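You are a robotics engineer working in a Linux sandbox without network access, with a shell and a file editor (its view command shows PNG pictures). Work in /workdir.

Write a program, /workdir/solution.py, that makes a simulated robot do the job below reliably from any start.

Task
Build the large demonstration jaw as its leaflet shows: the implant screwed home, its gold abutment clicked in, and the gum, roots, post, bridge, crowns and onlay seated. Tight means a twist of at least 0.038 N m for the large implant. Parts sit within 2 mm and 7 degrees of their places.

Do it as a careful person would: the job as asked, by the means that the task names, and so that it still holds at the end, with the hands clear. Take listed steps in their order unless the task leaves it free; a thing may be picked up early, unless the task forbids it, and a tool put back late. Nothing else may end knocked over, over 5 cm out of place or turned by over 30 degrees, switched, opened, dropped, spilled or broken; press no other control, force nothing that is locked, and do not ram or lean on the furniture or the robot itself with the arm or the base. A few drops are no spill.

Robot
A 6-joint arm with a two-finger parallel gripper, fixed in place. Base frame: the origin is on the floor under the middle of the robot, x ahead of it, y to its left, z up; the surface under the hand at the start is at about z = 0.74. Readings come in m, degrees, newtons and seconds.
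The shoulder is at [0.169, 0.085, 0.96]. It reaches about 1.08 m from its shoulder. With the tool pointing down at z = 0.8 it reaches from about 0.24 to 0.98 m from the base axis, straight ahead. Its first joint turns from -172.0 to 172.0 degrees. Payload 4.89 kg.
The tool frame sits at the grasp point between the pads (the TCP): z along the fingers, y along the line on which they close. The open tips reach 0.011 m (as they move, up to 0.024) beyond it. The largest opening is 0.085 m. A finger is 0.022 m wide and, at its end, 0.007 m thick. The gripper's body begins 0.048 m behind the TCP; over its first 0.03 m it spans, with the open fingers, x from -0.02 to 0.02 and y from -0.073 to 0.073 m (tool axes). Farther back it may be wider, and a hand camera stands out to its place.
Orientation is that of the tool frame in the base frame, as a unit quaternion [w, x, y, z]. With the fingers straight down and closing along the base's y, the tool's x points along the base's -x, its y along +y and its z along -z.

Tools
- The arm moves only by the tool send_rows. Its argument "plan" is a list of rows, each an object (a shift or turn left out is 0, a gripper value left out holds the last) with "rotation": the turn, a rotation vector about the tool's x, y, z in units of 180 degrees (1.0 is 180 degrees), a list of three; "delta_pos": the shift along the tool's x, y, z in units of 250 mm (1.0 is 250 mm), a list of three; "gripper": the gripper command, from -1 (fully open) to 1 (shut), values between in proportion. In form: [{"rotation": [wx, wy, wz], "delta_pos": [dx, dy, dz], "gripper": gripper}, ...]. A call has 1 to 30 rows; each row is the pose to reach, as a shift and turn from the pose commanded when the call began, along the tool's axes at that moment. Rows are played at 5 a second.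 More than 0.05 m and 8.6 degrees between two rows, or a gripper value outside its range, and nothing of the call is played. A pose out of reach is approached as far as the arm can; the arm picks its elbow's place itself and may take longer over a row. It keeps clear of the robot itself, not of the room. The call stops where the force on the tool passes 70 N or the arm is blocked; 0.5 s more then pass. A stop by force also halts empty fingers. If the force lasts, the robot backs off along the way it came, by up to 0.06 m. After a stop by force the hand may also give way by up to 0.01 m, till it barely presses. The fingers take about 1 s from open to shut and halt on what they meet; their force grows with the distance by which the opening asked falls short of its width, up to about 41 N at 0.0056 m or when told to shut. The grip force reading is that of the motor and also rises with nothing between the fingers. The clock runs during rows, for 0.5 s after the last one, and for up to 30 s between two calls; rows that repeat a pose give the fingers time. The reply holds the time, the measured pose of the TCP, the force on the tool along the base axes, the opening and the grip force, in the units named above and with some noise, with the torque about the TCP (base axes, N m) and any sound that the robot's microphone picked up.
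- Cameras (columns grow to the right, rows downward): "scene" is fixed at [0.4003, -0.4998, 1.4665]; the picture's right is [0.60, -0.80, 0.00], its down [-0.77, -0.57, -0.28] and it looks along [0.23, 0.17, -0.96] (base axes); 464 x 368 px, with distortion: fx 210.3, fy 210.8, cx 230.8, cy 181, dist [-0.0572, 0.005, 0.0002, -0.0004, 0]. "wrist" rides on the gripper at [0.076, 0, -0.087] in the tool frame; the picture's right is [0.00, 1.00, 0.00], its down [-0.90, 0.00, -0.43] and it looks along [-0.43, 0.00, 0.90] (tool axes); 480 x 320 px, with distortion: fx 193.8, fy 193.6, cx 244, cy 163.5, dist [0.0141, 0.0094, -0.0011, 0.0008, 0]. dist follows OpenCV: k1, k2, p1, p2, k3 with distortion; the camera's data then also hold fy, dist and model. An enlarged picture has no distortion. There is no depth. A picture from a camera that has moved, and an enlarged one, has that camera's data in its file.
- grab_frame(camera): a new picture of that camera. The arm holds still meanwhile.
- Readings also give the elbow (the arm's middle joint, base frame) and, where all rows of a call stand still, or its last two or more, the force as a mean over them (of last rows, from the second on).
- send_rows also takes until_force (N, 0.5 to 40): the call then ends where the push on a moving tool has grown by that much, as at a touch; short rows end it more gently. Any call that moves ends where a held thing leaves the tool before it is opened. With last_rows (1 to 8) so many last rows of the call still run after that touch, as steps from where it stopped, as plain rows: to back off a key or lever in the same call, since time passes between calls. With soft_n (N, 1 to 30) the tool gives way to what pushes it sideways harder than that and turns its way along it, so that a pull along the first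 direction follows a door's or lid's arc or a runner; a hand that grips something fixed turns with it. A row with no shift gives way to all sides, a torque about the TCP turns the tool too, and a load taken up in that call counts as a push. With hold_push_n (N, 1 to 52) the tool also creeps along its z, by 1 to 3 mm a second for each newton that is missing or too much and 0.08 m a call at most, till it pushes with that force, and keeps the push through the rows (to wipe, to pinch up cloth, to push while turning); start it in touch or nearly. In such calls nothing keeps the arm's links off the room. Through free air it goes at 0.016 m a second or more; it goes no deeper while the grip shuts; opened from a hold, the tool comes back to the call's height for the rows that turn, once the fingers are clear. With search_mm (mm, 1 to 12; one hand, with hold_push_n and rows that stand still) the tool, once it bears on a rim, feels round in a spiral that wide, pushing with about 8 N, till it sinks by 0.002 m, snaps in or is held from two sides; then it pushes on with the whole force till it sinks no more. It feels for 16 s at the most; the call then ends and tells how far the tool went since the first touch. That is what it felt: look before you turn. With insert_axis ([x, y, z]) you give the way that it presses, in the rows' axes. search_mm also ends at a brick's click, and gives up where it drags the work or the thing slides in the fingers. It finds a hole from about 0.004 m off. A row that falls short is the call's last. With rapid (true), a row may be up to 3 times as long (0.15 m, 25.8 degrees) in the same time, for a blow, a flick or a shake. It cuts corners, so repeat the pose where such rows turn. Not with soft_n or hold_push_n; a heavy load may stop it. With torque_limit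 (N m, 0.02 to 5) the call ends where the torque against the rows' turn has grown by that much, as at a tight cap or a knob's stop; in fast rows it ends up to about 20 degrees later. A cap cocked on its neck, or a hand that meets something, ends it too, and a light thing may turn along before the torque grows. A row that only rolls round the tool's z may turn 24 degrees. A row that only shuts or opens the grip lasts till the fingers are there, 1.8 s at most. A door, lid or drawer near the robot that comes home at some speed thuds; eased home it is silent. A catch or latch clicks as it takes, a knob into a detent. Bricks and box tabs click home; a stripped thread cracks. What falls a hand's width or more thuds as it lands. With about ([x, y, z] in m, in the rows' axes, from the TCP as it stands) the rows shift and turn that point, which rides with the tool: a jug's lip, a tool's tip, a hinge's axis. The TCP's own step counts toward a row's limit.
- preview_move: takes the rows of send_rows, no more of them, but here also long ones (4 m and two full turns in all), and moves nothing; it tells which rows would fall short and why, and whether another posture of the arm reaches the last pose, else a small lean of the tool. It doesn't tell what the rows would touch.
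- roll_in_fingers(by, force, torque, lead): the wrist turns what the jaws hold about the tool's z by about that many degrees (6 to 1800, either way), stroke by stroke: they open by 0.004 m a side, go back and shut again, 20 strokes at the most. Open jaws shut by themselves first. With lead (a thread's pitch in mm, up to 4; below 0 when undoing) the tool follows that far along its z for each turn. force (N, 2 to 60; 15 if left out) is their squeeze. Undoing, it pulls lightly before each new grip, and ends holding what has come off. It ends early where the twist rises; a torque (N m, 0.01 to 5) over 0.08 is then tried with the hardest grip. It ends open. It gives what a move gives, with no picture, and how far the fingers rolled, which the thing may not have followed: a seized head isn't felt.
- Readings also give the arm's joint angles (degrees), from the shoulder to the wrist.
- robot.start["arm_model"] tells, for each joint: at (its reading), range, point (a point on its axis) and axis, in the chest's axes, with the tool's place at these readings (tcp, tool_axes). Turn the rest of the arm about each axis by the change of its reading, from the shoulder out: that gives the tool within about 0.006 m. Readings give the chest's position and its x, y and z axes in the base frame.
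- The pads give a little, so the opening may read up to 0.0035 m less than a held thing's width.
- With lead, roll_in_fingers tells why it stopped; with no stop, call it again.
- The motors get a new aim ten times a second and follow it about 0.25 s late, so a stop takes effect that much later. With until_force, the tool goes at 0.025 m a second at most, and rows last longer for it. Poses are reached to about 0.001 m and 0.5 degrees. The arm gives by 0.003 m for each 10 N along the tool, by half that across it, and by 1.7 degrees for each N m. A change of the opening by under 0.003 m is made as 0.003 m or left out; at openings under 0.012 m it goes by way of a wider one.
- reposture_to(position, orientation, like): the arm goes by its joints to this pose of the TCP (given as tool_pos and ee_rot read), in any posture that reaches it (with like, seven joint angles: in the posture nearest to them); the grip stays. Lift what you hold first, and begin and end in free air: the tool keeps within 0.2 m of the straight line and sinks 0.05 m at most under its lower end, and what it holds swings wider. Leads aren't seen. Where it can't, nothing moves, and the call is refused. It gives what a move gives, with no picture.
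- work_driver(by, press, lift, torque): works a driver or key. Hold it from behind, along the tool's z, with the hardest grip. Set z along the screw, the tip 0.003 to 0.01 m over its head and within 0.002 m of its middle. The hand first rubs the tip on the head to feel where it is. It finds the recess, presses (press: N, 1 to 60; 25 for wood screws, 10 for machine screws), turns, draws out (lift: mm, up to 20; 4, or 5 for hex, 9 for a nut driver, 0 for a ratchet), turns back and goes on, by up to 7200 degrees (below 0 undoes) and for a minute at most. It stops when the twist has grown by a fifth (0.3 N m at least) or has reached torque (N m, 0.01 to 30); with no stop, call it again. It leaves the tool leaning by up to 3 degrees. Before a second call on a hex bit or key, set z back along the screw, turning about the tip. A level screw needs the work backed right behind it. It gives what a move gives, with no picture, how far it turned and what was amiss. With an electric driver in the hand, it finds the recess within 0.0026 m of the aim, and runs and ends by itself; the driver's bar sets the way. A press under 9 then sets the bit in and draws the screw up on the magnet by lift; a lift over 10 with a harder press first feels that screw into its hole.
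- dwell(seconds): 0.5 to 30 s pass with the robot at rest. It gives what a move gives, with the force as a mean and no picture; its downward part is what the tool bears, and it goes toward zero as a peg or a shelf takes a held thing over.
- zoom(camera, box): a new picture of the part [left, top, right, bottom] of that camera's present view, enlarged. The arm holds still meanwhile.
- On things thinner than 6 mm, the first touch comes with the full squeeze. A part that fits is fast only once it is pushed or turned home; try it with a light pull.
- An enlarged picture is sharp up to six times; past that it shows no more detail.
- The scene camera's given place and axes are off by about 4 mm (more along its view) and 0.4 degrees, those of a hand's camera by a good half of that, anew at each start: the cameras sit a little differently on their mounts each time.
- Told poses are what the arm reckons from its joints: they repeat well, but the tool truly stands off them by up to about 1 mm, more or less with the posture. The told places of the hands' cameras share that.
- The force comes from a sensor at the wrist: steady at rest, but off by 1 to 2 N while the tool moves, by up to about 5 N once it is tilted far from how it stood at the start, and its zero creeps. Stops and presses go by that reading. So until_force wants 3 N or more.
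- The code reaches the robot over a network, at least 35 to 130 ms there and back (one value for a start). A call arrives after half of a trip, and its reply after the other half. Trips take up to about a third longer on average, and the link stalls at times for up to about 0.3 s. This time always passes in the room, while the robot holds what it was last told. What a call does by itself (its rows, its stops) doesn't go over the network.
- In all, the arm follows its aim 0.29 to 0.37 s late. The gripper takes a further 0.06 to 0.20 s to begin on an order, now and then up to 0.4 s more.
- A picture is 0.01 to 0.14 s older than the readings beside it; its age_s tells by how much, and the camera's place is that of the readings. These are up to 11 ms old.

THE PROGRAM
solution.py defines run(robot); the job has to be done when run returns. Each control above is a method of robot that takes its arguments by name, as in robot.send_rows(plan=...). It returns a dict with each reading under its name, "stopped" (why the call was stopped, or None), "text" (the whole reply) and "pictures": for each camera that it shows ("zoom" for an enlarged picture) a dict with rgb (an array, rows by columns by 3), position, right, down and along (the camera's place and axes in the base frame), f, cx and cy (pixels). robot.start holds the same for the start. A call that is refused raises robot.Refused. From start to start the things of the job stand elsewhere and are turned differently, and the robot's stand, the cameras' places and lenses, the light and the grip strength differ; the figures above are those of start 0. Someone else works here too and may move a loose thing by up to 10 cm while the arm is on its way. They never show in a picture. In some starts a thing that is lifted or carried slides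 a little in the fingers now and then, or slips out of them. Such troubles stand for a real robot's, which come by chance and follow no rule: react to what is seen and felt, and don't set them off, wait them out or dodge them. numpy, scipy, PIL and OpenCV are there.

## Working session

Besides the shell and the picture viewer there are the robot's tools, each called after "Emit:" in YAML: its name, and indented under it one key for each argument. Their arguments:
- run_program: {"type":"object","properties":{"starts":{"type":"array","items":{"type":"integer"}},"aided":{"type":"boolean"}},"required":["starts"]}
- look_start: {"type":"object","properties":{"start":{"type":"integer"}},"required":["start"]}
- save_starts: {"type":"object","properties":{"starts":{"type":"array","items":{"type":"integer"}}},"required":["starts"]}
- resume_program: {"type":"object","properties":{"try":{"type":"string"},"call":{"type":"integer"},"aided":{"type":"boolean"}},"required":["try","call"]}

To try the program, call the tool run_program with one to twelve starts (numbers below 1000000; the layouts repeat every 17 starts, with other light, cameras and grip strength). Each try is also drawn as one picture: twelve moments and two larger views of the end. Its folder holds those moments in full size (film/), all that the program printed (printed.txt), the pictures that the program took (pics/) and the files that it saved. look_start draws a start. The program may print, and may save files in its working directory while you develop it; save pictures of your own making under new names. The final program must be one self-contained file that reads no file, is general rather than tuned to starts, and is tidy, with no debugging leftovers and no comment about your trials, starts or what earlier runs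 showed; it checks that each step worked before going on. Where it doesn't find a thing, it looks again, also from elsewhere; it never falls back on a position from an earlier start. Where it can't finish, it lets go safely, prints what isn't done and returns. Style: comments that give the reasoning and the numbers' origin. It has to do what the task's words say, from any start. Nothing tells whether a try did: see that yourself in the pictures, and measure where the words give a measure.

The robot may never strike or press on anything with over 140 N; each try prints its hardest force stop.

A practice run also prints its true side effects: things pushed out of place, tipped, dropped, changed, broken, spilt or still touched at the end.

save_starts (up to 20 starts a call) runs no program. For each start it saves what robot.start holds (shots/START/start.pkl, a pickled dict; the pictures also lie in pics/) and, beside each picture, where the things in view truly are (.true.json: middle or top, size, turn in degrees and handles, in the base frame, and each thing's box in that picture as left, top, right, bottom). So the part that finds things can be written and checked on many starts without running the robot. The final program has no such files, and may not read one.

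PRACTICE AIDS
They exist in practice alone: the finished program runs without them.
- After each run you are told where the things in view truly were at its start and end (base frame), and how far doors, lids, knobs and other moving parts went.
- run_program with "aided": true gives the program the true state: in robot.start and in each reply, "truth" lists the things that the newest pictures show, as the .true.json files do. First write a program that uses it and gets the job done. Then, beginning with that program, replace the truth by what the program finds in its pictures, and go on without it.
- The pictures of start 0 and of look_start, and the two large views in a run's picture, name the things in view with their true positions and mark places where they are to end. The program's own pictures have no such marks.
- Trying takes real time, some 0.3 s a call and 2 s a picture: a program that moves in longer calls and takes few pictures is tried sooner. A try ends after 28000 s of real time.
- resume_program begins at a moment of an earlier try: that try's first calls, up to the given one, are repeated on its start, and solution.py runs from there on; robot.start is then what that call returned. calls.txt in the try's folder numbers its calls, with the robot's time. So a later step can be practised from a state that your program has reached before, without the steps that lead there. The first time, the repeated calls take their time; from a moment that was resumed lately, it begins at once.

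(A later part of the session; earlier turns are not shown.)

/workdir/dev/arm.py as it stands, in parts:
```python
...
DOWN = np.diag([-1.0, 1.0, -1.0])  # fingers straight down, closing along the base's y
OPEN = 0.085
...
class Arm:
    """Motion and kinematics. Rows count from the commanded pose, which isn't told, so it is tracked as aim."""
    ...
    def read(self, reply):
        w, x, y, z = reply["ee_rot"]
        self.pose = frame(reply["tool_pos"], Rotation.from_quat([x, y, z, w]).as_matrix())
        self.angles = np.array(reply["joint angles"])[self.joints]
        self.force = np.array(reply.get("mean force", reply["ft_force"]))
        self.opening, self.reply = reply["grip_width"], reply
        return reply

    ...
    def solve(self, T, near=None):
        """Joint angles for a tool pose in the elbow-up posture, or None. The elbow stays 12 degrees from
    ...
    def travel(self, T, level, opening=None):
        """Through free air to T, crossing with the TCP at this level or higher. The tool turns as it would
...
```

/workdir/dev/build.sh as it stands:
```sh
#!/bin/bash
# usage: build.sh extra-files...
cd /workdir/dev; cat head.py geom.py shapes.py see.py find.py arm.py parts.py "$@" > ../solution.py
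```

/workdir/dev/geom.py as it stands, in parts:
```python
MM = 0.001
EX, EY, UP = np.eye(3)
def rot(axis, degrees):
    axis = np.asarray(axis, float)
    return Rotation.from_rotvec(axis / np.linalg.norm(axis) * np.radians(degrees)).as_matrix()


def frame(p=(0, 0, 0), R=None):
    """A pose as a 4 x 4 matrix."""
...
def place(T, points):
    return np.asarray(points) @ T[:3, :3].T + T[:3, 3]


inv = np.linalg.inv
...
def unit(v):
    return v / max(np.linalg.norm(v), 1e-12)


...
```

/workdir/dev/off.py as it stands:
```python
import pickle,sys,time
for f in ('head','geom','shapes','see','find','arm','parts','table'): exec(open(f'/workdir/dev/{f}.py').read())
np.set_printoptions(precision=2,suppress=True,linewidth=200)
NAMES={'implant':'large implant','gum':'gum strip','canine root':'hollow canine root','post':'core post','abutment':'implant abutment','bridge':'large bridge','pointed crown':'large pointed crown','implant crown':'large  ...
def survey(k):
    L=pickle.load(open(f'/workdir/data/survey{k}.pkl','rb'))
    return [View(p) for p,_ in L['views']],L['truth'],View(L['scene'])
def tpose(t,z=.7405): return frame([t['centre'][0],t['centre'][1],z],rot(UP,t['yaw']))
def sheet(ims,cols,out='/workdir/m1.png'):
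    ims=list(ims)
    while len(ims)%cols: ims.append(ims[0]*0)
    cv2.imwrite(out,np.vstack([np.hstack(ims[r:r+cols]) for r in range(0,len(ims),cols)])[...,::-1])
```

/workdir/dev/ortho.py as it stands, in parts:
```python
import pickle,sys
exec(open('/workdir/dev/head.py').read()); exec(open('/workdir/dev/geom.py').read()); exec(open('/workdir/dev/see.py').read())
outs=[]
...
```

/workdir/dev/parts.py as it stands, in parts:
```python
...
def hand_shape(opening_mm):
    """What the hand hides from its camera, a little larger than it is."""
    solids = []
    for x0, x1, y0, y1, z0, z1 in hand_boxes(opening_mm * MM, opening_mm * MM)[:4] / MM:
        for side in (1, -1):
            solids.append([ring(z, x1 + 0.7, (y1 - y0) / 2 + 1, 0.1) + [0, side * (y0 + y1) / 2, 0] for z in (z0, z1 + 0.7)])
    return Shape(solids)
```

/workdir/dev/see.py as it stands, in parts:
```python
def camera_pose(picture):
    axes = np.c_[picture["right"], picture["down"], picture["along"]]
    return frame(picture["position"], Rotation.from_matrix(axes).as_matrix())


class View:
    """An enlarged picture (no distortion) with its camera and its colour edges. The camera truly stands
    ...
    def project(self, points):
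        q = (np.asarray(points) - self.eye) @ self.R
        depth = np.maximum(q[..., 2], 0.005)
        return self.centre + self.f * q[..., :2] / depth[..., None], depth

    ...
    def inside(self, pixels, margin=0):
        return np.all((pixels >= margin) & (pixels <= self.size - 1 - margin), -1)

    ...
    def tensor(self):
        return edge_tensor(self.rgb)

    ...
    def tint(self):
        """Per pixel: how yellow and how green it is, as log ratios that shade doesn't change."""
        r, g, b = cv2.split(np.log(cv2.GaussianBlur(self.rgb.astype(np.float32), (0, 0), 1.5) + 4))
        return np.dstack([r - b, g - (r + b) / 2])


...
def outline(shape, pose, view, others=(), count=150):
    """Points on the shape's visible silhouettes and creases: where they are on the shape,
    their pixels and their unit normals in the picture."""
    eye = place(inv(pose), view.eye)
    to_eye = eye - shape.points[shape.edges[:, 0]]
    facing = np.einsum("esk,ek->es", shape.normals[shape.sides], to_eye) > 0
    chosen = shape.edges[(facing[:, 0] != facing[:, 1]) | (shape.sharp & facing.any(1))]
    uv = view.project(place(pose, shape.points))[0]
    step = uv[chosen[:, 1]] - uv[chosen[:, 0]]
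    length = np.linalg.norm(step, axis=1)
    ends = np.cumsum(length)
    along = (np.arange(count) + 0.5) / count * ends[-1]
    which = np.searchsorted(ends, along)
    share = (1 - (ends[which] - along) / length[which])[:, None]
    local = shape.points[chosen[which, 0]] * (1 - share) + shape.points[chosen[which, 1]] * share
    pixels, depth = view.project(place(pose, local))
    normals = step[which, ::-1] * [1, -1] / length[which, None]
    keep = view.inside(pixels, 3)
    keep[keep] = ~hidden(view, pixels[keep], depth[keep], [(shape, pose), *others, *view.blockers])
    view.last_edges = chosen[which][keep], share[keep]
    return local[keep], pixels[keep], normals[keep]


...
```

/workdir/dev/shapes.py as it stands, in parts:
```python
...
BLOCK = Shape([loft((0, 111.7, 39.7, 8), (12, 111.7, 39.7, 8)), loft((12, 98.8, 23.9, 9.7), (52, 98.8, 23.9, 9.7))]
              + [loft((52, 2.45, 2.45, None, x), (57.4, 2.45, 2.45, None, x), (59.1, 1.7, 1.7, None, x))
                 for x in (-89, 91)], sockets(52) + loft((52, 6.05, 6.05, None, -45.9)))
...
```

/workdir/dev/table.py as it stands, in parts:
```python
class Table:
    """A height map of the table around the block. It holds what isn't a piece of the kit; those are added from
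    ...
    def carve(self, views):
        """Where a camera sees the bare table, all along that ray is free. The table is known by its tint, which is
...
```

View /workdir/m1.png

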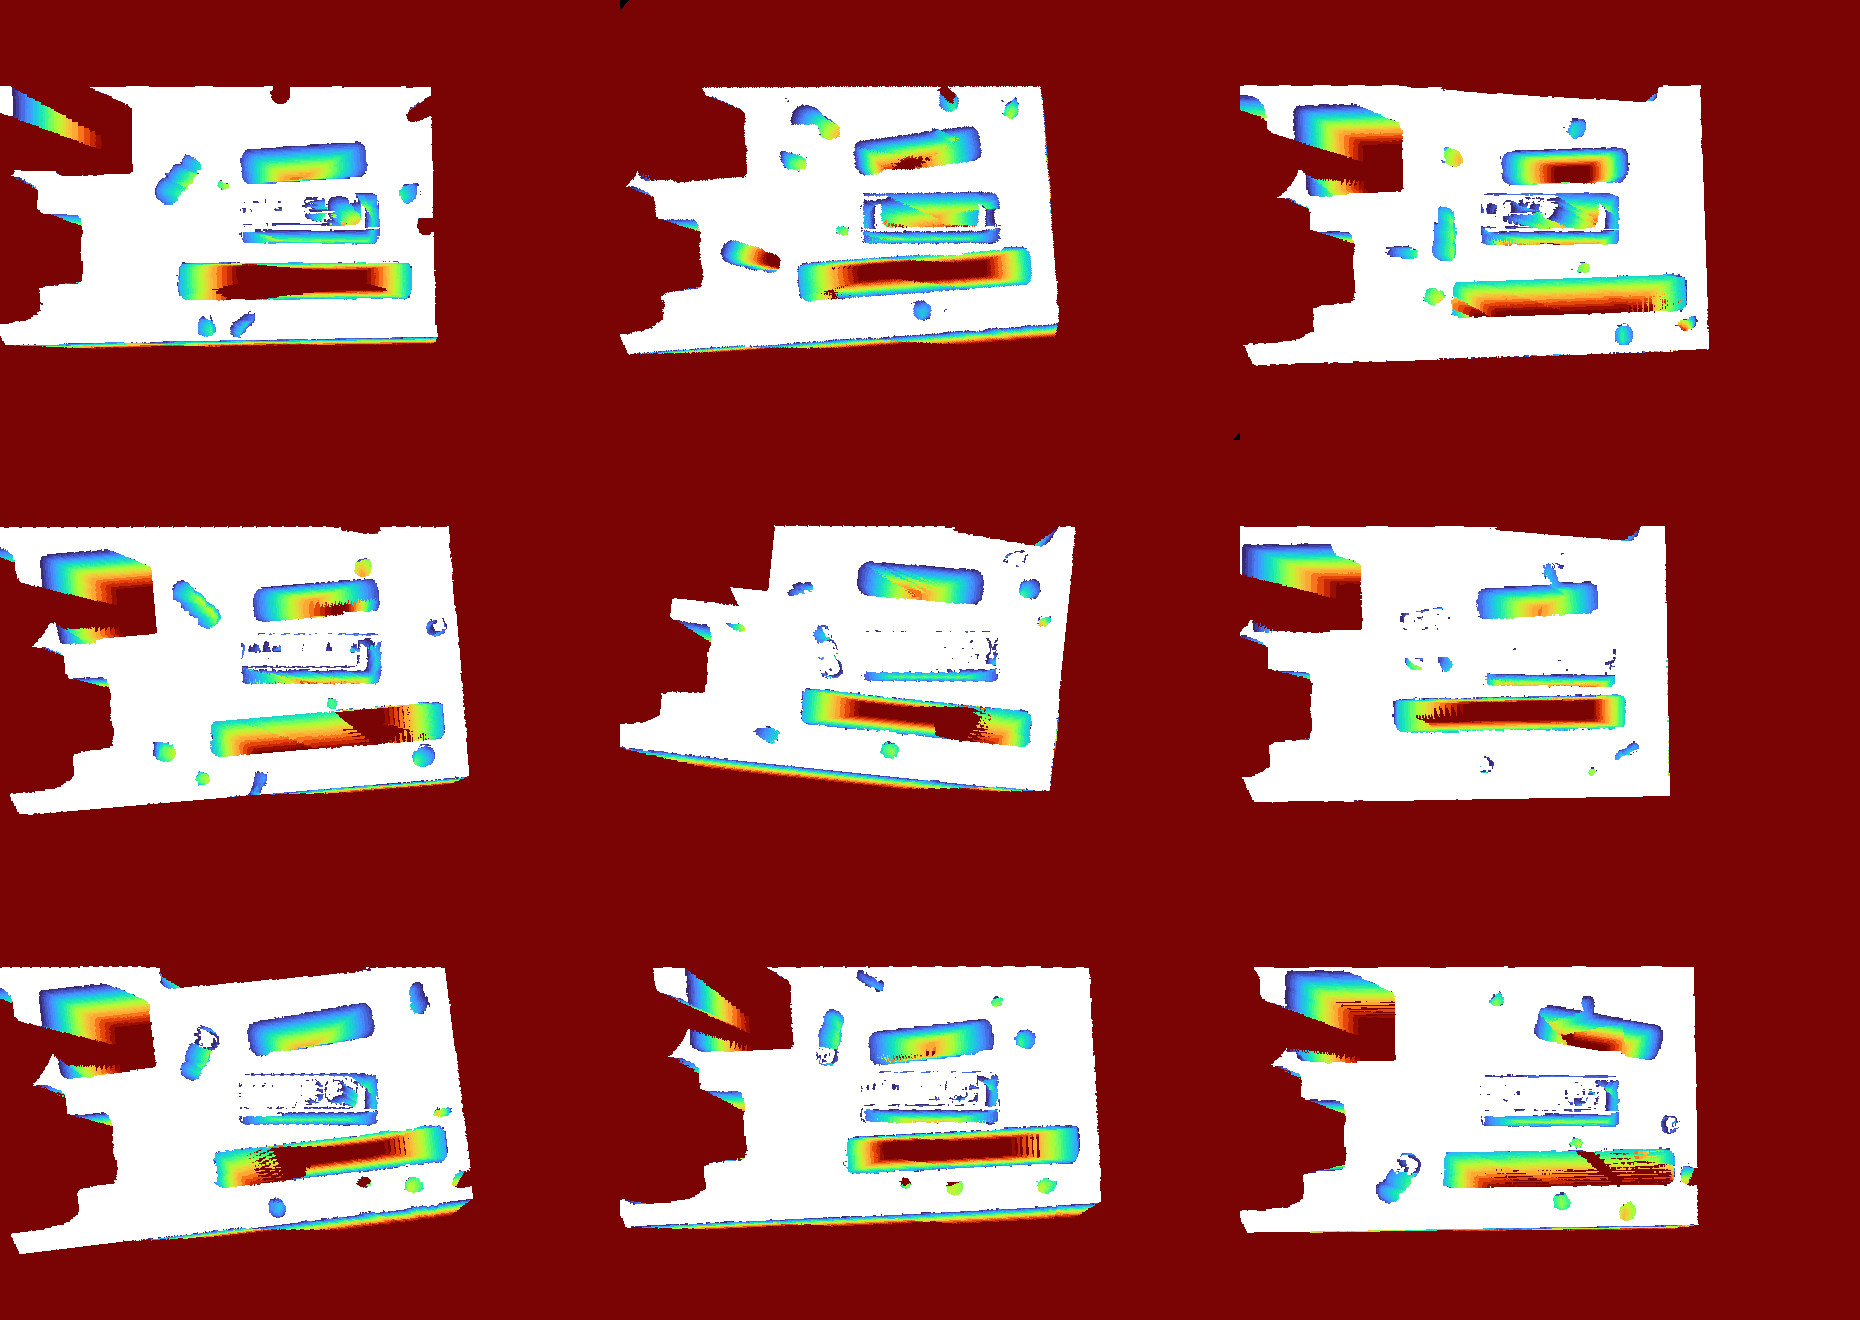

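```bash
cd /workdir; cat > /tmp/t2.py <<'E'
exec(open('/workdir/dev/off.py').read())
ims=[]
for k,n in ((9,'bridge'),(9,'pointed crown'),(11,'bridge'),(11,'implant crown'),(15,'pointed crown')):
    V,T,S=survey(k); B=tpose(T[NAMES['block']])
    t=Table(B[:3,3]); t.carve(V); c=0
    for v,m in zip(V,t.plain):
        u=v.project(np.array(T[NAMES[n]]['centre']))[0]
        if v.inside(u,10) and c<4:
            c+=1
            cut=lambda im: cv2.resize(cv2.getRectSubPix(np.uint8(np.clip(im,0,255)),(120,120),tuple(u)),(180,180))
            med=np.median(v.tint[m>0],0)
            tt=np.dstack([128+(v.tint[...,0]-med[0])*600,128+(v.tint[...,1]-med[1])*1200,np.full(m.shape,128)])
            ims+= [cut(v.rgb*1.5),cut(tt),cut(np.dstack([np.sqrt(v.tensor[...,2])*30]*2+[m*120]))]
    while c<4: ims+=[ims[0]*0]*3; c+=1
sheet(ims,12)
E
python3 /tmp/t2.py
```

```text
(no output)
```

View /workdir/m1.png

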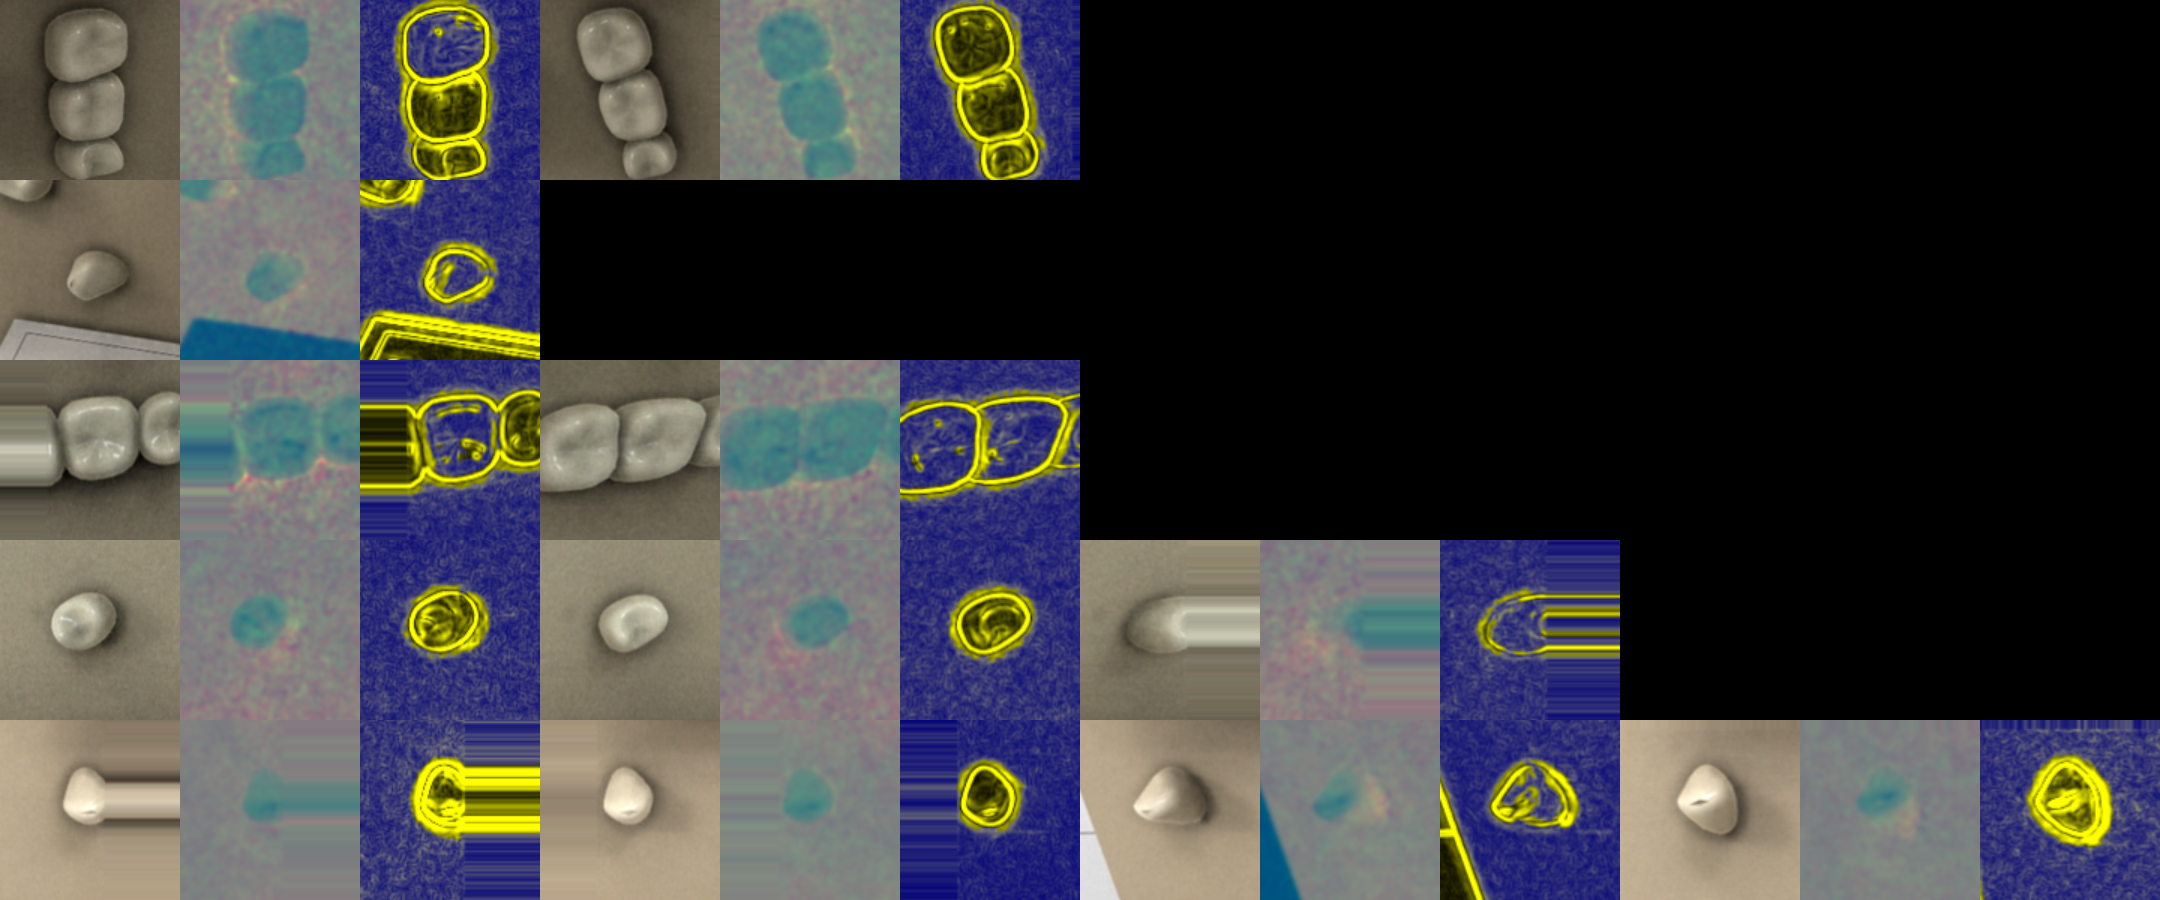

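```bash
cd /workdir; python3 - <<'E'
import re
s=open('dev/see.py').read()
s=s.replace("    view.last_edges = chosen[which][keep], share[keep]\n","")
s+='''

class Eye:
    """The wrist camera. Its told place is about 1 mm off the tool's told pose, so it is reckoned from the tool."""

    def __init__(self, robot, arm):
        self.robot, self.arm = robot, arm
        self.whole = View(robot.start["pictures"]["wrist"])
        self.in_tool, self.mount = inv(arm.pose) @ self.whole.told, np.eye(4)

    def take(self, box):
        picture = self.robot.zoom(camera="wrist", box=[int(round(edge)) for edge in box])["pictures"]["zoom"]
        # The picture's axes are told more finely than the tool's quaternion.
        tool = self.arm.pose = frame(self.arm.pose[:3, 3], camera_pose(picture)[:3, :3] @ self.in_tool[:3, :3].T)
        return View(picture, tool @ self.in_tool, self.mount, [(hand_shape(round(self.arm.opening / MM)), tool)])

    def take_of(self, shape, pose, margin=0.008):
        """The smallest picture that holds this body; a box under a sixth of the view would show no more."""
        q = place(inv(self.arm.pose @ self.in_tool) @ pose, shape.points)
        scale = self.whole.f / np.maximum(q[:, 2:], 0.03)
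        pixels = self.whole.centre + q[:, :2] * scale
        low, high = np.clip([(pixels - margin * scale).min(0), (pixels + margin * scale).max(0)], 0, self.whole.size)
        half = self.whole.size / 2 * np.clip(((high - low) / self.whole.size).max(), 1 / 6, 1)
        middle = np.clip((low + high) / 2, half, self.whole.size - half)
        return self.take([*(middle - half), *(middle + half)])
'''
open('dev/see.py','w').write(s)
E
cat > dev/e2.py <<'E'
import pickle
def run(robot):
    a=Arm(robot); eye=Eye(robot,a); T={t['name']:t for t in robot.start['truth']}
    b=T['demonstration jaw block']; B=frame([*b['centre'][:2],.74],rot(UP,b['yaw']))
    class R:
        def zoom(s,**k):
            r=robot.zoom(**k); T.update({t['name']:t for t in r['truth']}); s.last=r; return r
    eye.robot=R()
    log={'scene':robot.zoom(camera='scene',box=[0,0,464,368])['pictures']['zoom'],'views':[],'wrist':robot.start['pictures']['wrist']}
    def stand(point,offset,R):
        side=unit(np.cross(point*[1,1,0],UP))
        for lean in (0,6,12,18,24,30,36):
            Q=rot(side,lean)@R; P=frame(point-Q@offset,Q)
            if a.solve(P) is not None and P[2,3]>.74+.22: return P,lean
        return None,None
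    def keep(v): log['views'].append((eye.robot.last['pictures']['zoom'],v.told,v.blockers[0][1],a.opening))
    R0=B[:3,:3]@rot(UP,90)@DOWN; leans=[]
    for i,y in enumerate((-.2,-.04,.12)):
        for x in (-.44,-.22,0,.22)[::1-2*(i%2)]:
            P,lean=stand(place(B,[x,y,0]),np.array([.076,0,.30]),R0); leans.append(lean)
            if P is None: continue
            a.travel(P,.95,OPEN)
            for box in ([4,6,244,166],[240,6,480,166]): keep(eye.take(box))
    print(leans,list(eye.robot.last))
    log['n']=len(log['views'])
    for yaw,back in ((0,.03),(90,.076),(90,0),(180,.03)):
        Q=B[:3,:3]@rot(UP,yaw)@DOWN
        a.travel(frame(place(B,[0,0,.14])-Q@[back,0,0],Q),.88,OPEN); keep(eye.take_of(BLOCK,B,.015))
    log['truth']=T
    pickle.dump(log,open('log.pkl','wb'))
E
sed -i 's/parts.py "\$@"/parts.py table.py "$@"/' dev/build.sh; dev/build.sh e2.py; python3 -c "import solution"
```

```text
(no output)
```

Emit:
run_program:
  starts: [17,18,19,20,21,22,23,24,25]
  aided: true

```text
start 17: the program ran to its end; ended at 39 s after 45 calls; force stops 0; side effects: none; picture: runs/020_start17/film.png
truly, at the start (base frame, m): demonstration jaw block middle [0.522, -0.601, 0.769], turned -91.0 degrees; gum strip middle [0.614, -0.592, 0.745], turned -87.0 degrees; hollow canine root middle [0.581, -0.458, 0.763], turned -16.0 degrees; premolar root middle [0.69, -0.775, 0.769], turned 6.0 degrees; molar root middle [0.728, -0.554, 0.769], turned 118.0 degrees; drilled molar middle [0.506, -0.79, 0.769], turned -71.0 degrees; molar onlay middle [0.417, -0.739, 0.779], turned -91.0 degrees; large bridge middle [0.591, -0.385, 0.753], turned 136.0 degrees; large pointed crown middle [0.344, -0.424, 0.756], turned 177.0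 degrees; large implant crown middle [0.561, -0.764, 0.753], turned 100.0 degrees; large implant middle [0.348, -0.487, 0.747], turned -14.0 degrees; implant abutment middle [0.418, -0.645, 0.779], turned -91.0 degrees; address label middle [0.622, -0.245, 0.815], turned -90.0 degrees; blue mailer back wall middle [0.568, -0.01, 0.741], turned to -0.0 degrees (shut 90.0, open 0.0); blue mailer right back ear middle [0.567, -0.116, 0.741], turned to 0.0 degrees (shut 90.0, open 0.0); blue mailer middle [0.48, -0.01, 0.741], turned -90.0 degrees
truly, at the end (base frame, m): demonstration jaw block middle [0.522, -0.601, 0.769], turned -91.0 degrees; gum strip middle [0.614, -0.592, 0.745], turned -87.0 degrees; hollow canine root middle [0.581, -0.458, 0.763], turned -16.0 degrees; premolar root middle [0.69, -0.775, 0.769], turned 6.0 degrees; molar root middle [0.728, -0.554, 0.769], turned 118.0 degrees; drilled molar middle [0.506, -0.79, 0.769], turned -71.0 degrees; molar onlay middle [0.417, -0.739, 0.779], turned -91.0 degrees; large bridge middle [0.591, -0.385, 0.753], turned 136.0 degrees; large pointed crown middle [0.344, -0.424, 0.756], turned 177.0 degrees; large implant crown middle [0.561, -0.764, 0.753], turned 100.0 degrees; large implant middle [0.348, -0.487, 0.747], turned -14.0 degrees; implant abutment middle [0.418, -0.645, 0.779], turned -91.0 degrees; root rack middle [0.419, -0.575, 0.758], turned -91.0 degrees; demonstration jaw leaflet middle [0.865, -0.522, 0.873], turned -89.0 degrees; address label middle [0.622, -0.245, 0.815], turned -90.0 degrees; label feeder middle [0.656, -0.245, 0.777], turned -90.0 degrees
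truly, parts that move: blue mailer back wall turns from 90 (shut) to 0 (open) degrees: -0 at the start, -0 to -0 on the way, -0 at the end; blue mailer right back ear turns from 90 (shut) to 0 (open) degrees: 0 at the start, 0 to 0 on the way, 0 at the end; blue mailer right front ear turns from 90 (shut) to 0 (open) degrees: -0 at the start, -0 to -0 on the way, -0 at the end; blue mailer right wall top turns from 90 (shut) to 0 (open) degrees: 0 at the start, 0 to 0 on the way, 0 at the end; blue mailer right inner wall turns from 90 (shut) to 0 (open) degrees: 0 at the start, 0 to 0 on the way, 0 at the end; blue mailer right outer wall turns from 90 (shut) to 0 (open) degrees: -0 at the start, -0 to -0 on the way, -0 at the end; blue mailer right lid wing turns from 90 (shut) to 0 (open) degrees: 0 at the start, 0 to 0 on the way, 0 at the end
[0, 0, 0, 6, 12, 0, 0, 0, 0, 0, 6, 24] ['stopped', 'text', '2.03 times; it has an f, cx and cy of its own', 'truth', 'pictures']

start 18: the program ran to its end; ended at 38 s after 45 calls; force stops 0; side effects: none; picture: runs/020_start18/film.png
truly, at the start (base frame, m): demonstration jaw block middle [0.622, -0.375, 0.769], turned -86.0 degrees; gum strip middle [0.728, -0.429, 0.745], turned -91.0 degrees; hollow canine root middle [0.498, -0.189, 0.763], turned 23.0 degrees; premolar root middle [0.457, -0.476, 0.769], turned -151.0 degrees; molar root middle [0.461, -0.275, 0.769], turned 153.0 degrees; drilled molar middle [0.748, -0.189, 0.769], turned 82.0 degrees; core post middle [0.52, -0.308, 0.776], turned -90.0 degrees; molar onlay middle [0.52, -0.589, 0.779], turned -90.0 degrees; large bridge middle [0.578, -0.156, 0.753], turned -67.0 degrees; large pointed crown middle [0.457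, -0.393, 0.756], turned -59.0 degrees; large implant crown middle [0.635, -0.59, 0.753], turned 47.0 degrees; large implant middle [0.76, -0.275, 0.747], turned 92.0 degrees; implant abutment middle [0.52, -0.496, 0.779], turned -90.0 degrees; address label middle [0.722, -0.095, 0.815], turned -90.0 degrees; blue mailer right outer wall middle [0.58, 0.027, 0.741], turned to -0.0 degrees (shut 90.0, open 0.0); blue mailer right wall top middle [0.58, -0.005, 0.741], turned to 0.0 degrees (shut 90.0, open 0.0)
truly, at the end (base frame, m): demonstration jaw block middle [0.622, -0.375, 0.769], turned -86.0 degrees; gum strip middle [0.728, -0.429, 0.745], turned -91.0 degrees; hollow canine root middle [0.498, -0.189, 0.763], turned 23.0 degrees; premolar root middle [0.457, -0.476, 0.769], turned -151.0 degrees; molar root middle [0.461, -0.275, 0.769], turned 153.0 degrees; drilled molar middle [0.748, -0.189, 0.769], turned 82.0 degrees; core post middle [0.52, -0.308, 0.776], turned -90.0 degrees; molar onlay middle [0.52, -0.589, 0.779], turned -90.0 degrees; large bridge middle [0.578, -0.156, 0.753], turned -67.0 degrees; large pointed crown middle [0.457, -0.393, 0.756], turned -59.0 degrees; large implant crown middle [0.635, -0.59, 0.753], turned 47.0 degrees; large implant middle [0.76, -0.275, 0.747], turned 92.0 degrees; implant abutment middle [0.52, -0.496, 0.779], turned -90.0 degrees; root rack middle [0.52, -0.425, 0.758], turned -90.0 degrees; address label middle [0.722, -0.095, 0.815], turned -90.0 degrees; label feeder middle [0.756, -0.095, 0.777], turned -90.0 degrees
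truly, parts that move: blue mailer right outer wall turns from 90 (shut) to 0 (open) degrees: -0 at the start, -0 to -0 on the way, -0 at the end; blue mailer right wall top turns from 90 (shut) to 0 (open) degrees: 0 at the start, 0 to 0 on the way, 0 at the end; blue mailer right front ear turns from 90 (shut) to 0 (open) degrees: -0 at the start, -0 to -0 on the way, -0 at the end; blue mailer front wall turns from 90 (shut) to 0 (open) degrees: 0 at the start, 0 to 0 on the way, 0 at the end; blue mailer right inner wall turns from 90 (shut) to 0 (open) degrees: 0 at the start, 0 to 0 on the way, 0 at the end; blue mailer right back ear turns from 90 (shut) to 0 (open) degrees: 0 at the start, 0 to 0 on the way, 0 at the end; blue mailer right lid wing turns from 90 (shut) to 0 (open) degrees: 0 at the start, 0 to 0 on the way, 0 at the end; blue mailer lid turns from 90 (shut) to 0 (open) degrees: -0 at the start, -0 to -0 on the way, -0 at the end
[0, 0, 0, 0, 0, 0, 0, 0, 0, 0, 0, 12] ['stopped', 'text', '2.03 times; it has an f, cx and cy of its own', 'truth', 'pictures']

start 19: the program ran to its end; ended at 42 s after 45 calls; force stops 0; side effects: none; picture: runs/020_start19/film.png
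truly, at the start (base frame, m): demonstration jaw block middle [0.33, 0.675, 0.769], turned -49.0 degrees; gum strip middle [0.401, 0.764, 0.745], turned -42.0 degrees; hollow canine root middle [0.217, 0.771, 0.763], turned -131.0 degrees; premolar root middle [0.554, 0.69, 0.769], turned 92.0 degrees; molar root middle [0.254, 0.902, 0.769], turned -119.0 degrees; drilled molar middle [0.331, 0.896, 0.769], turned -163.0 degrees; core post middle [0.161, 0.716, 0.776], turned -45.0 degrees; molar onlay middle [0.36, 0.516, 0.779], turned -45.0 degrees; large bridge middle [0.089, 0.857, 0.753], turned 115.0 degrees; large pointed crown middle [0.206, 0.585, 0.756], turned -41.0 degrees; large implant crown middle [0.499, 0.781, 0.753], turned -17.0 degrees; large implant middle [0.438, 0.746, 0.753], turned 152.0 degrees; implant abutment middle [0.294, 0.583, 0.779], turned -45.0 degrees; root rack middle [0.244, 0.633, 0.758], turned -45.0 degrees
truly, at the end (base frame, m): demonstration jaw block middle [0.33, 0.675, 0.769], turned -49.0 degrees; gum strip middle [0.401, 0.764, 0.745], turned -42.0 degrees; hollow canine root middle [0.217, 0.771, 0.763], turned -131.0 degrees; molar root middle [0.254, 0.902, 0.769], turned -119.0 degrees; drilled molar middle [0.331, 0.896, 0.769], turned -163.0 degrees; molar onlay middle [0.36, 0.516, 0.779], turned -45.0 degrees; large bridge middle [0.089, 0.857, 0.753], turned 115.0 degrees; large pointed crown middle [0.206, 0.585, 0.756], turned -41.0 degrees; large implant crown middle [0.499, 0.781, 0.753], turned -17.0 degrees; large implant middle [0.438, 0.746, 0.753], turned 152.0 degrees; implant abutment middle [0.294, 0.583, 0.779], turned -45.0 degrees; root rack middle [0.244, 0.633, 0.758], turned -45.0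 degrees; demonstration jaw leaflet middle [0.494, 0.99, 0.873], turned -47.0 degrees; address label middle [0.153, 1.009, 0.815], turned -45.0 degrees; label feeder middle [0.177, 1.033, 0.777], turned -45.0 degrees; blue mailer right inner wall middle [0.012, 0.95, 0.741], turned to 0.0 degrees (shut 90.0, open 0.0)
truly, parts that move: blue mailer right inner wall turns from 90 (shut) to 0 (open) degrees: 0 at the start, 0 to 0 on the way, 0 at the end; blue mailer right wall top turns from 90 (shut) to 0 (open) degrees: 0 at the start, 0 to 0 on the way, 0 at the end; blue mailer right outer wall turns from 90 (shut) to 0 (open) degrees: -0 at the start, -0 to -0 on the way, -0 at the end; blue mailer right front ear turns from 90 (shut) to 0 (open) degrees: -0 at the start, -0 to -0 on the way, -0 at the end
[12, 0, 0, 0, 0, 0, 6, 18, 30, 18, 6, 0] ['stopped', 'text', '2.03 times; it has an f, cx and cy of its own', 'truth', 'pictures']

start 20: the program ran to its end; ended at 37 s after 45 calls; force stops 0; side effects: none; picture: runs/020_start20/film.png
truly, at the start (base frame, m): demonstration jaw block middle [0.494, -0.52, 0.769], turned -94.0 degrees; gum strip middle [0.585, -0.525, 0.745], turned -90.0 degrees; hollow canine root middle [0.303, -0.54, 0.763], turned 174.0 degrees; premolar root middle [0.468, -0.702, 0.769], turned 140.0 degrees; molar root middle [0.304, -0.491, 0.769], turned 176.0 degrees; drilled molar middle [0.48, -0.275, 0.769], turned 10.0 degrees; core post middle [0.379, -0.404, 0.776], turned -91.0 degrees; molar onlay middle [0.371, -0.685, 0.779], turned -91.0 degrees; large bridge middle [0.544, -0.341, 0.753], turned 175.0 degrees; large pointed crown middle [0.545, -0.697, 0.756], turned 67.0 degrees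; large implant crown middle [0.651, -0.625, 0.753], turned 101.0 degrees; large implant middle [0.299, -0.675, 0.747], turned 67.0 degrees; implant abutment middle [0.374, -0.591, 0.779], turned -91.0 degrees; address label middle [0.572, -0.195, 0.815], turned -90.0 degrees; label feeder middle [0.606, -0.195, 0.777], turned -90.0 degrees; blue mailer right back ear middle [0.517, -0.066, 0.741], turned to 0.0 degrees (shut 90.0, open 0.0)
truly, at the end (base frame, m): demonstration jaw block middle [0.494, -0.52, 0.769], turned -94.0 degrees; gum strip middle [0.585, -0.525, 0.745], turned -90.0 degrees; hollow canine root middle [0.303, -0.54, 0.763], turned 174.0 degrees; premolar root middle [0.468, -0.702, 0.769], turned 140.0 degrees; molar root middle [0.304, -0.491, 0.769], turned 176.0 degrees; drilled molar middle [0.48, -0.275, 0.769], turned 10.0 degrees; core post middle [0.379, -0.404, 0.776], turned -91.0 degrees; molar onlay middle [0.371, -0.685, 0.779], turned -91.0 degrees; large bridge middle [0.544, -0.341, 0.753], turned 175.0 degrees; large pointed crown middle [0.545, -0.697, 0.756], turned 67.0 degrees; large implant crown middle [0.651, -0.625, 0.753], turned 101.0 degrees; large implant middle [0.299, -0.675, 0.747], turned 67.0 degrees; implant abutment middle [0.374, -0.591, 0.779], turned -91.0 degrees; root rack middle [0.376, -0.521, 0.758], turned -91.0 degrees; demonstration jaw leaflet middle [0.819, -0.468, 0.873], turned -92.0 degrees; label feeder middle [0.606, -0.195, 0.777], turned -90.0 degrees
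truly, parts that move: blue mailer right back ear turns from 90 (shut) to 0 (open) degrees: 0 at the start, 0 to 0 on the way, 0 at the end; blue mailer right outer wall turns from 90 (shut) to 0 (open) degrees: -0 at the start, -0 to -0 on the way, -0 at the end; blue mailer right wall top turns from 90 (shut) to 0 (open) degrees: 0 at the start, 0 to 0 on the way, 0 at the end; blue mailer right front ear turns from 90 (shut) to 0 (open) degrees: -0 at the start, -0 to -0 on the way, -0 at the end; blue mailer right inner wall turns from 90 (shut) to 0 (open) degrees: 0 at the start, 0 to 0 on the way, 0 at the end
[0, 0, 0, 0, 6, 0, 0, 0, 0, 0, 0, 12] ['stopped', 'text', '2.03 times; it has an f, cx and cy of its own', 'truth', 'pictures']

start 21: the program ran to its end; ended at 38 s after 45 calls; force stops 0; side effects: none; picture: runs/020_start21/film.png
truly, at the start (base frame, m): demonstration jaw block middle [0.597, -0.449, 0.769], turned -92.0 degrees; gum strip middle [0.685, -0.475, 0.745], turned -90.0 degrees; hollow canine root middle [0.416, -0.665, 0.763], turned 166.0 degrees; premolar root middle [0.516, -0.501, 0.769], turned -154.0 degrees; molar root middle [0.478, -0.249, 0.769], turned -123.0 degrees; drilled molar middle [0.705, -0.293, 0.769], turned 179.0 degrees; core post middle [0.47, -0.358, 0.776], turned -90.0 degrees; molar onlay middle [0.47, -0.639, 0.779], turned -90.0 degrees; large bridge middle [0.58, -0.273, 0.753], turned 177.0 degrees; large pointed crown middle [0.748, -0.498, 0.756], turned 60.0 degrees; large implant crown middle [0.403, -0.564, 0.753], turned -81.0 degrees; large implant middle [0.551, -0.201, 0.747], turned 115.0 degrees; implant abutment middle [0.47, -0.546, 0.779], turned -90.0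 degrees; address label middle [0.672, -0.145, 0.815], turned -90.0 degrees; blue mailer right inner wall middle [0.53, -0.087, 0.741], turned to 0.0 degrees (shut 90.0, open 0.0); root rack middle [0.47, -0.475, 0.758], turned -90.0 degrees
truly, at the end (base frame, m): demonstration jaw block middle [0.597, -0.449, 0.769], turned -92.0 degrees; gum strip middle [0.685, -0.475, 0.745], turned -90.0 degrees; hollow canine root middle [0.416, -0.665, 0.763], turned 166.0 degrees; premolar root middle [0.516, -0.501, 0.769], turned -154.0 degrees; molar root middle [0.478, -0.249, 0.769], turned -123.0 degrees; drilled molar middle [0.705, -0.293, 0.769], turned 179.0 degrees; core post middle [0.47, -0.358, 0.776], turned -90.0 degrees; molar onlay middle [0.47, -0.639, 0.779], turned -90.0 degrees; large bridge middle [0.58, -0.273, 0.753], turned 177.0 degrees; large pointed crown middle [0.748, -0.498, 0.756], turned 60.0 degrees; large implant crown middle [0.403, -0.564, 0.753], turned -81.0 degrees; large implant middle [0.551, -0.201, 0.747], turned 115.0 degrees; implant abutment middle [0.47, -0.546, 0.779], turned -90.0 degrees; root rack middle [0.47, -0.475, 0.758], turned -90.0 degrees; address label middle [0.672, -0.145, 0.815], turned -90.0 degrees; demonstration jaw leaflet middle [0.907, -0.421, 0.873], turned -95.0 degrees
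truly, parts that move: blue mailer right inner wall turns from 90 (shut) to 0 (open) degrees: 0 at the start, 0 to 0 on the way, 0 at the end; blue mailer right outer wall turns from 90 (shut) to 0 (open) degrees: -0 at the start, -0 to -0 on the way, -0 at the end; blue mailer right front ear turns from 90 (shut) to 0 (open) degrees: -0 at the start, -0 to -0 on the way, -0 at the end; blue mailer right wall top turns from 90 (shut) to 0 (open) degrees: 0 at the start, 0 to 0 on the way, 0 at the end; blue mailer right back ear turns from 90 (shut) to 0 (open) degrees: 0 at the start, 0 to 0 on the way, 0 at the end
[0, 0, 0, 0, 6, 0, 0, 0, 0, 0, 6, 18] ['stopped', 'text', '2.03 times; it has an f, cx and cy of its own', 'truth', 'pictures']

start 22: the program ran to its end; ended at 42 s after 45 calls; force stops 0; side effects: none; picture: runs/020_start22/film.png
truly, at the start (base frame, m): demonstration jaw block middle [0.588, -0.41, 0.769], turned -95.0 degrees; gum strip middle [0.685, -0.425, 0.745], turned -90.0 degrees; hollow canine root middle [0.514, -0.438, 0.763], turned -88.0 degrees; premolar root middle [0.406, -0.212, 0.769], turned 175.0 degrees; molar root middle [0.454, -0.157, 0.769], turned 90.0 degrees; drilled molar middle [0.734, -0.507, 0.769], turned 126.0 degrees; core post middle [0.47, -0.308, 0.776], turned -90.0 degrees; molar onlay middle [0.469, -0.589, 0.779], turned -90.0 degrees; large bridge middle [0.694, -0.228, 0.753], turned -140.0 degrees; large pointed crown middle [0.624, -0.62, 0.756], turned -160.0 degrees; large implant crown middle [0.41, -0.581, 0.753], turned 171.0 degrees; large implant middle [0.385, -0.302, 0.747], turned -179.0 degrees; implant abutment middle [0.47, -0.496, 0.779], turned -90.0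 degrees; address label middle [0.672, -0.095, 0.815], turned -90.0 degrees; label feeder middle [0.706, -0.095, 0.777], turned -90.0 degrees; blue mailer right inner wall middle [0.53, -0.037, 0.741], turned to 0.0 degrees (shut 90.0, open 0.0)
truly, at the end (base frame, m): demonstration jaw block middle [0.588, -0.41, 0.769], turned -95.0 degrees; gum strip middle [0.685, -0.425, 0.745], turned -90.0 degrees; hollow canine root middle [0.514, -0.438, 0.763], turned -88.0 degrees; premolar root middle [0.406, -0.212, 0.769], turned 175.0 degrees; molar root middle [0.454, -0.157, 0.769], turned 90.0 degrees; drilled molar middle [0.734, -0.507, 0.769], turned 126.0 degrees; core post middle [0.47, -0.308, 0.776], turned -90.0 degrees; molar onlay middle [0.469, -0.589, 0.779], turned -90.0 degrees; large bridge middle [0.694, -0.228, 0.753], turned -140.0 degrees; large pointed crown middle [0.624, -0.62, 0.756], turned -160.0 degrees; large implant crown middle [0.41, -0.581, 0.753], turned 171.0 degrees; large implant middle [0.385, -0.302, 0.747], turned -179.0 degrees; implant abutment middle [0.47, -0.496, 0.779], turned -90.0 degrees; root rack middle [0.47, -0.425, 0.758], turned -90.0 degrees; address label middle [0.672, -0.095, 0.815], turned -90.0 degrees; label feeder middle [0.706, -0.095, 0.777], turned -90.0 degrees
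truly, parts that move: blue mailer right inner wall turns from 90 (shut) to 0 (open) degrees: 0 at the start, 0 to 0 on the way, 0 at the end; blue mailer right outer wall turns from 90 (shut) to 0 (open) degrees: -0 at the start, -0 to -0 on the way, -0 at the end; blue mailer right wall top turns from 90 (shut) to 0 (open) degrees: 0 at the start, 0 to 0 on the way, 0 at the end; blue mailer right front ear turns from 90 (shut) to 0 (open) degrees: -0 at the start, -0 to -0 on the way, -0 at the end; blue mailer right back ear turns from 90 (shut) to 0 (open) degrees: 0 at the start, 0 to 0 on the way, 0 at the end
[0, 0, 0, 0, 0, 0, 0, 0, 0, 0, 0, 12] ['stopped', 'text', '2.03 times; it has an f, cx and cy of its own', 'truth', 'pictures']

start 23: the program ran to its end; ended at 43 s after 45 calls; force stops 0; side effects: none; picture: runs/020_start23/film.png
truly, at the start (base frame, m): demonstration jaw block middle [0.63, -0.479, 0.769], turned -96.0 degrees; gum strip middle [0.735, -0.475, 0.745], turned -90.0 degrees; hollow canine root middle [0.574, -0.296, 0.763], turned 84.0 degrees; premolar root middle [0.752, -0.586, 0.769], turned -3.0 degrees; molar root middle [0.74, -0.337, 0.769], turned 19.0 degrees; drilled molar middle [0.635, -0.232, 0.769], turned 155.0 degrees; core post middle [0.51, -0.35, 0.776], turned -90.0 degrees; molar onlay middle [0.512, -0.632, 0.779], turned -90.0 degrees; large bridge middle [0.499, -0.18, 0.753], turned -89.0 degrees; large pointed crown middle [0.831, -0.502, 0.756], turned -120.0 degrees; large implant crown middle [0.796, -0.611, 0.753], turned 90.0 degrees; large implant middle [0.428, -0.339, 0.746], turned -148.0 degrees; implant abutment middle [0.511, -0.538, 0.779], turned -90.0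 degrees; root rack middle [0.511, -0.467, 0.758], turned -90.0 degrees
truly, at the end (base frame, m): demonstration jaw block middle [0.63, -0.479, 0.769], turned -96.0 degrees; gum strip middle [0.735, -0.475, 0.745], turned -90.0 degrees; hollow canine root middle [0.574, -0.296, 0.763], turned 84.0 degrees; premolar root middle [0.752, -0.586, 0.769], turned -3.0 degrees; molar root middle [0.74, -0.337, 0.769], turned 19.0 degrees; drilled molar middle [0.635, -0.232, 0.769], turned 155.0 degrees; core post middle [0.51, -0.35, 0.776], turned -90.0 degrees; molar onlay middle [0.512, -0.632, 0.779], turned -90.0 degrees; large bridge middle [0.499, -0.18, 0.753], turned -89.0 degrees; large pointed crown middle [0.831, -0.502, 0.756], turned -120.0 degrees; large implant crown middle [0.796, -0.611, 0.753], turned 90.0 degrees; large implant middle [0.428, -0.339, 0.746], turned -148.0 degrees; implant abutment middle [0.511, -0.538, 0.779], turned -90.0 degrees; root rack middle [0.511, -0.467, 0.758], turned -90.0 degrees; demonstration jaw leaflet middle [0.975, -0.468, 0.873], turned -94.0 degrees; label feeder middle [0.756, -0.145, 0.777], turned -90.0 degrees
truly, parts that move: blue mailer right outer wall turns from 90 (shut) to 0 (open) degrees: -0 at the start, -0 to -0 on the way, -0 at the end; blue mailer right wall top turns from 90 (shut) to 0 (open) degrees: 0 at the start, 0 to 0 on the way, 0 at the end; blue mailer right inner wall turns from 90 (shut) to 0 (open) degrees: 0 at the start, 0 to 0 on the way, 0 at the end; blue mailer right back ear turns from 90 (shut) to 0 (open) degrees: 0 at the start, 0 to 0 on the way, 0 at the end
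[0, 0, 0, 0, 6, 0, 0, 0, 0, 0, 6, 18] ['stopped', 'text', '2.03 times; it has an f, cx and cy of its own', 'truth', 'pictures']

start 24: the program ran to its end; ended at 41 s after 45 calls; force stops 0; side effects: none; picture: runs/020_start24/film.png
truly, at the start (base frame, m): demonstration jaw block middle [0.576, -0.44, 0.769], turned -88.0 degrees; gum strip middle [0.691, -0.418, 0.745], turned -89.0 degrees; hollow canine root middle [0.771, -0.42, 0.763], turned 167.0 degrees; premolar root middle [0.417, -0.486, 0.769], turned 53.0 degrees; molar root middle [0.415, -0.204, 0.769], turned -129.0 degrees; drilled molar middle [0.492, -0.186, 0.769], turned -152.0 degrees; core post middle [0.487, -0.363, 0.776], turned -91.0 degrees; molar onlay middle [0.481, -0.644, 0.779], turned -91.0 degrees; large bridge middle [0.587, -0.226, 0.753], turned 132.0 degrees; large pointed crown middle [0.757, -0.596, 0.756], turned 67.0 degrees; large implant crown middle [0.415, -0.667, 0.753], turned -161.0 degrees; large implant middle [0.695, -0.555, 0.747], turned 71.0 degrees; implant abutment middle [0.483, -0.551, 0.779], turned -91.0 degrees; root rack middle [0.485, -0.48, 0.758], turned -91.0 degrees
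truly, at the end (base frame, m): demonstration jaw block middle [0.576, -0.44, 0.769], turned -88.0 degrees; gum strip middle [0.691, -0.418, 0.745], turned -89.0 degrees; hollow canine root middle [0.771, -0.42, 0.763], turned 167.0 degrees; premolar root middle [0.417, -0.486, 0.769], turned 53.0 degrees; molar root middle [0.415, -0.204, 0.769], turned -129.0 degrees; drilled molar middle [0.492, -0.186, 0.769], turned -152.0 degrees; core post middle [0.487, -0.363, 0.776], turned -91.0 degrees; molar onlay middle [0.481, -0.644, 0.779], turned -91.0 degrees; large bridge middle [0.587, -0.226, 0.753], turned 132.0 degrees; large pointed crown middle [0.757, -0.596, 0.756], turned 67.0 degrees; large implant crown middle [0.415, -0.667, 0.753], turned -161.0 degrees; large implant middle [0.695, -0.555, 0.747], turned 71.0 degrees; implant abutment middle [0.483, -0.551, 0.779], turned -91.0 degrees; root rack middle [0.485, -0.48, 0.758], turned -91.0 degrees; address label middle [0.672, -0.145, 0.815], turned -90.0 degrees; label feeder middle [0.706, -0.145, 0.777], turned -90.0 degrees
truly, parts that move: blue mailer right front ear turns from 90 (shut) to 0 (open) degrees: -0 at the start, -0 to -0 on the way, -0 at the end; blue mailer front wall turns from 90 (shut) to 0 (open) degrees: 0 at the start, 0 to 0 on the way, 0 at the end; blue mailer right outer wall turns from 90 (shut) to 0 (open) degrees: -0 at the start, -0 to -0 on the way, -0 at the end; blue mailer right inner wall turns from 90 (shut) to 0 (open) degrees: 0 at the start, 0 to 0 on the way, 0 at the end; blue mailer right wall top turns from 90 (shut) to 0 (open) degrees: 0 at the start, 0 to 0 on the way, 0 at the end; blue mailer right back ear turns from 90 (shut) to 0 (open) degrees: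 0 at the start, 0 to 0 on the way, 0 at the end; blue mailer right lid wing turns from 90 (shut) to 0 (open) degrees: 0 at the start, 0 to 0 on the way, 0 at the end
[0, 0, 0, 0, 6, 0, 0, 0, 0, 0, 0, 12] ['stopped', 'text', '2.03 times; it has an f, cx and cy of its own', 'truth', 'pictures']

start 25: the program ran to its end; ended at 40 s after 45 calls; force stops 0; side effects: none; picture: runs/020_start25/film.png
truly, at the start (base frame, m): demonstration jaw block middle [0.692, -0.503, 0.769], turned -88.0 degrees; gum strip middle [0.785, -0.475, 0.745], turned -90.0 degrees; hollow canine root middle [0.615, -0.424, 0.763], turned -117.0 degrees; premolar root middle [0.501, -0.359, 0.769], turned 138.0 degrees; molar root middle [0.767, -0.341, 0.769], turned 177.0 degrees; drilled molar middle [0.678, -0.34, 0.769], turned -163.0 degrees; core post middle [0.57, -0.358, 0.776], turned -90.0 degrees; molar onlay middle [0.57, -0.639, 0.779], turned -90.0 degrees; large bridge middle [0.546, -0.192, 0.753], turned -162.0 degrees; large pointed crown middle [0.508, -0.519, 0.756], turned -79.0 degrees; large implant crown middle [0.773, -0.643, 0.753], turned 95.0 degrees; large implant middle [0.849, -0.459, 0.747], turned 136.0 degrees; implant abutment middle [0.57, -0.546, 0.779], turned -90.0 degrees; root rack middle [0.57, -0.475, 0.758], turned -90.0 degrees; blue mailer right inner wall middle [0.63, -0.087, 0.741], turned to 0.0 degrees (shut 90.0, open 0.0); blue mailer right front ear middle [0.543, -0.016, 0.741], turned to -0.0 degrees (shut 90.0, open 0.0)
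truly, at the end (base frame, m): demonstration jaw block middle [0.692, -0.503, 0.769], turned -88.0 degrees; gum strip middle [0.785, -0.475, 0.745], turned -90.0 degrees; hollow canine root middle [0.615, -0.424, 0.763], turned -117.0 degrees; premolar root middle [0.501, -0.359, 0.769], turned 138.0 degrees; molar root middle [0.767, -0.341, 0.769], turned 177.0 degrees; drilled molar middle [0.678, -0.34, 0.769], turned -163.0 degrees; molar onlay middle [0.57, -0.639, 0.779], turned -90.0 degrees; large bridge middle [0.546, -0.192, 0.753], turned -162.0 degrees; large pointed crown middle [0.508, -0.519, 0.756], turned -79.0 degrees; large implant crown middle [0.773, -0.643, 0.753], turned 95.0 degrees; large implant middle [0.849, -0.459, 0.747], turned 136.0 degrees; implant abutment middle [0.57, -0.546, 0.779], turned -90.0 degrees; root rack middle [0.57, -0.475, 0.758], turned -90.0 degrees; demonstration jaw leaflet middle [1.024, -0.4, 0.873], turned -82.0 degrees; label feeder middle [0.806, -0.145, 0.777], turned -90.0 degrees; blue mailer right inner wall middle [0.63, -0.087, 0.741], turned to 0.0 degrees (shut 90.0, open 0.0)
truly, parts that move: blue mailer right inner wall turns from 90 (shut) to 0 (open) degrees: 0 at the start, 0 to 0 on the way, 0 at the end; blue mailer right front ear turns from 90 (shut) to 0 (open) degrees: -0 at the start, -0 to -0 on the way, -0 at the end; blue mailer right wall top turns from 90 (shut) to 0 (open) degrees: 0 at the start, 0 to 0 on the way, 0 at the end; blue mailer right back ear turns from 90 (shut) to 0 (open) degrees: 0 at the start, 0 to 0 on the way, 0 at the end; blue mailer right lid wing turns from 90 (shut) to 0 (open) degrees: 0 at the start, 0 to 0 on the way, 0 at the end
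[0, 0, 0, 6, 18, 0, 0, 0, 0, 6, 12, 30] ['stopped', 'text', '2.03 times; it has an f, cx and cy of its own', 'truth', 'pictures']
```

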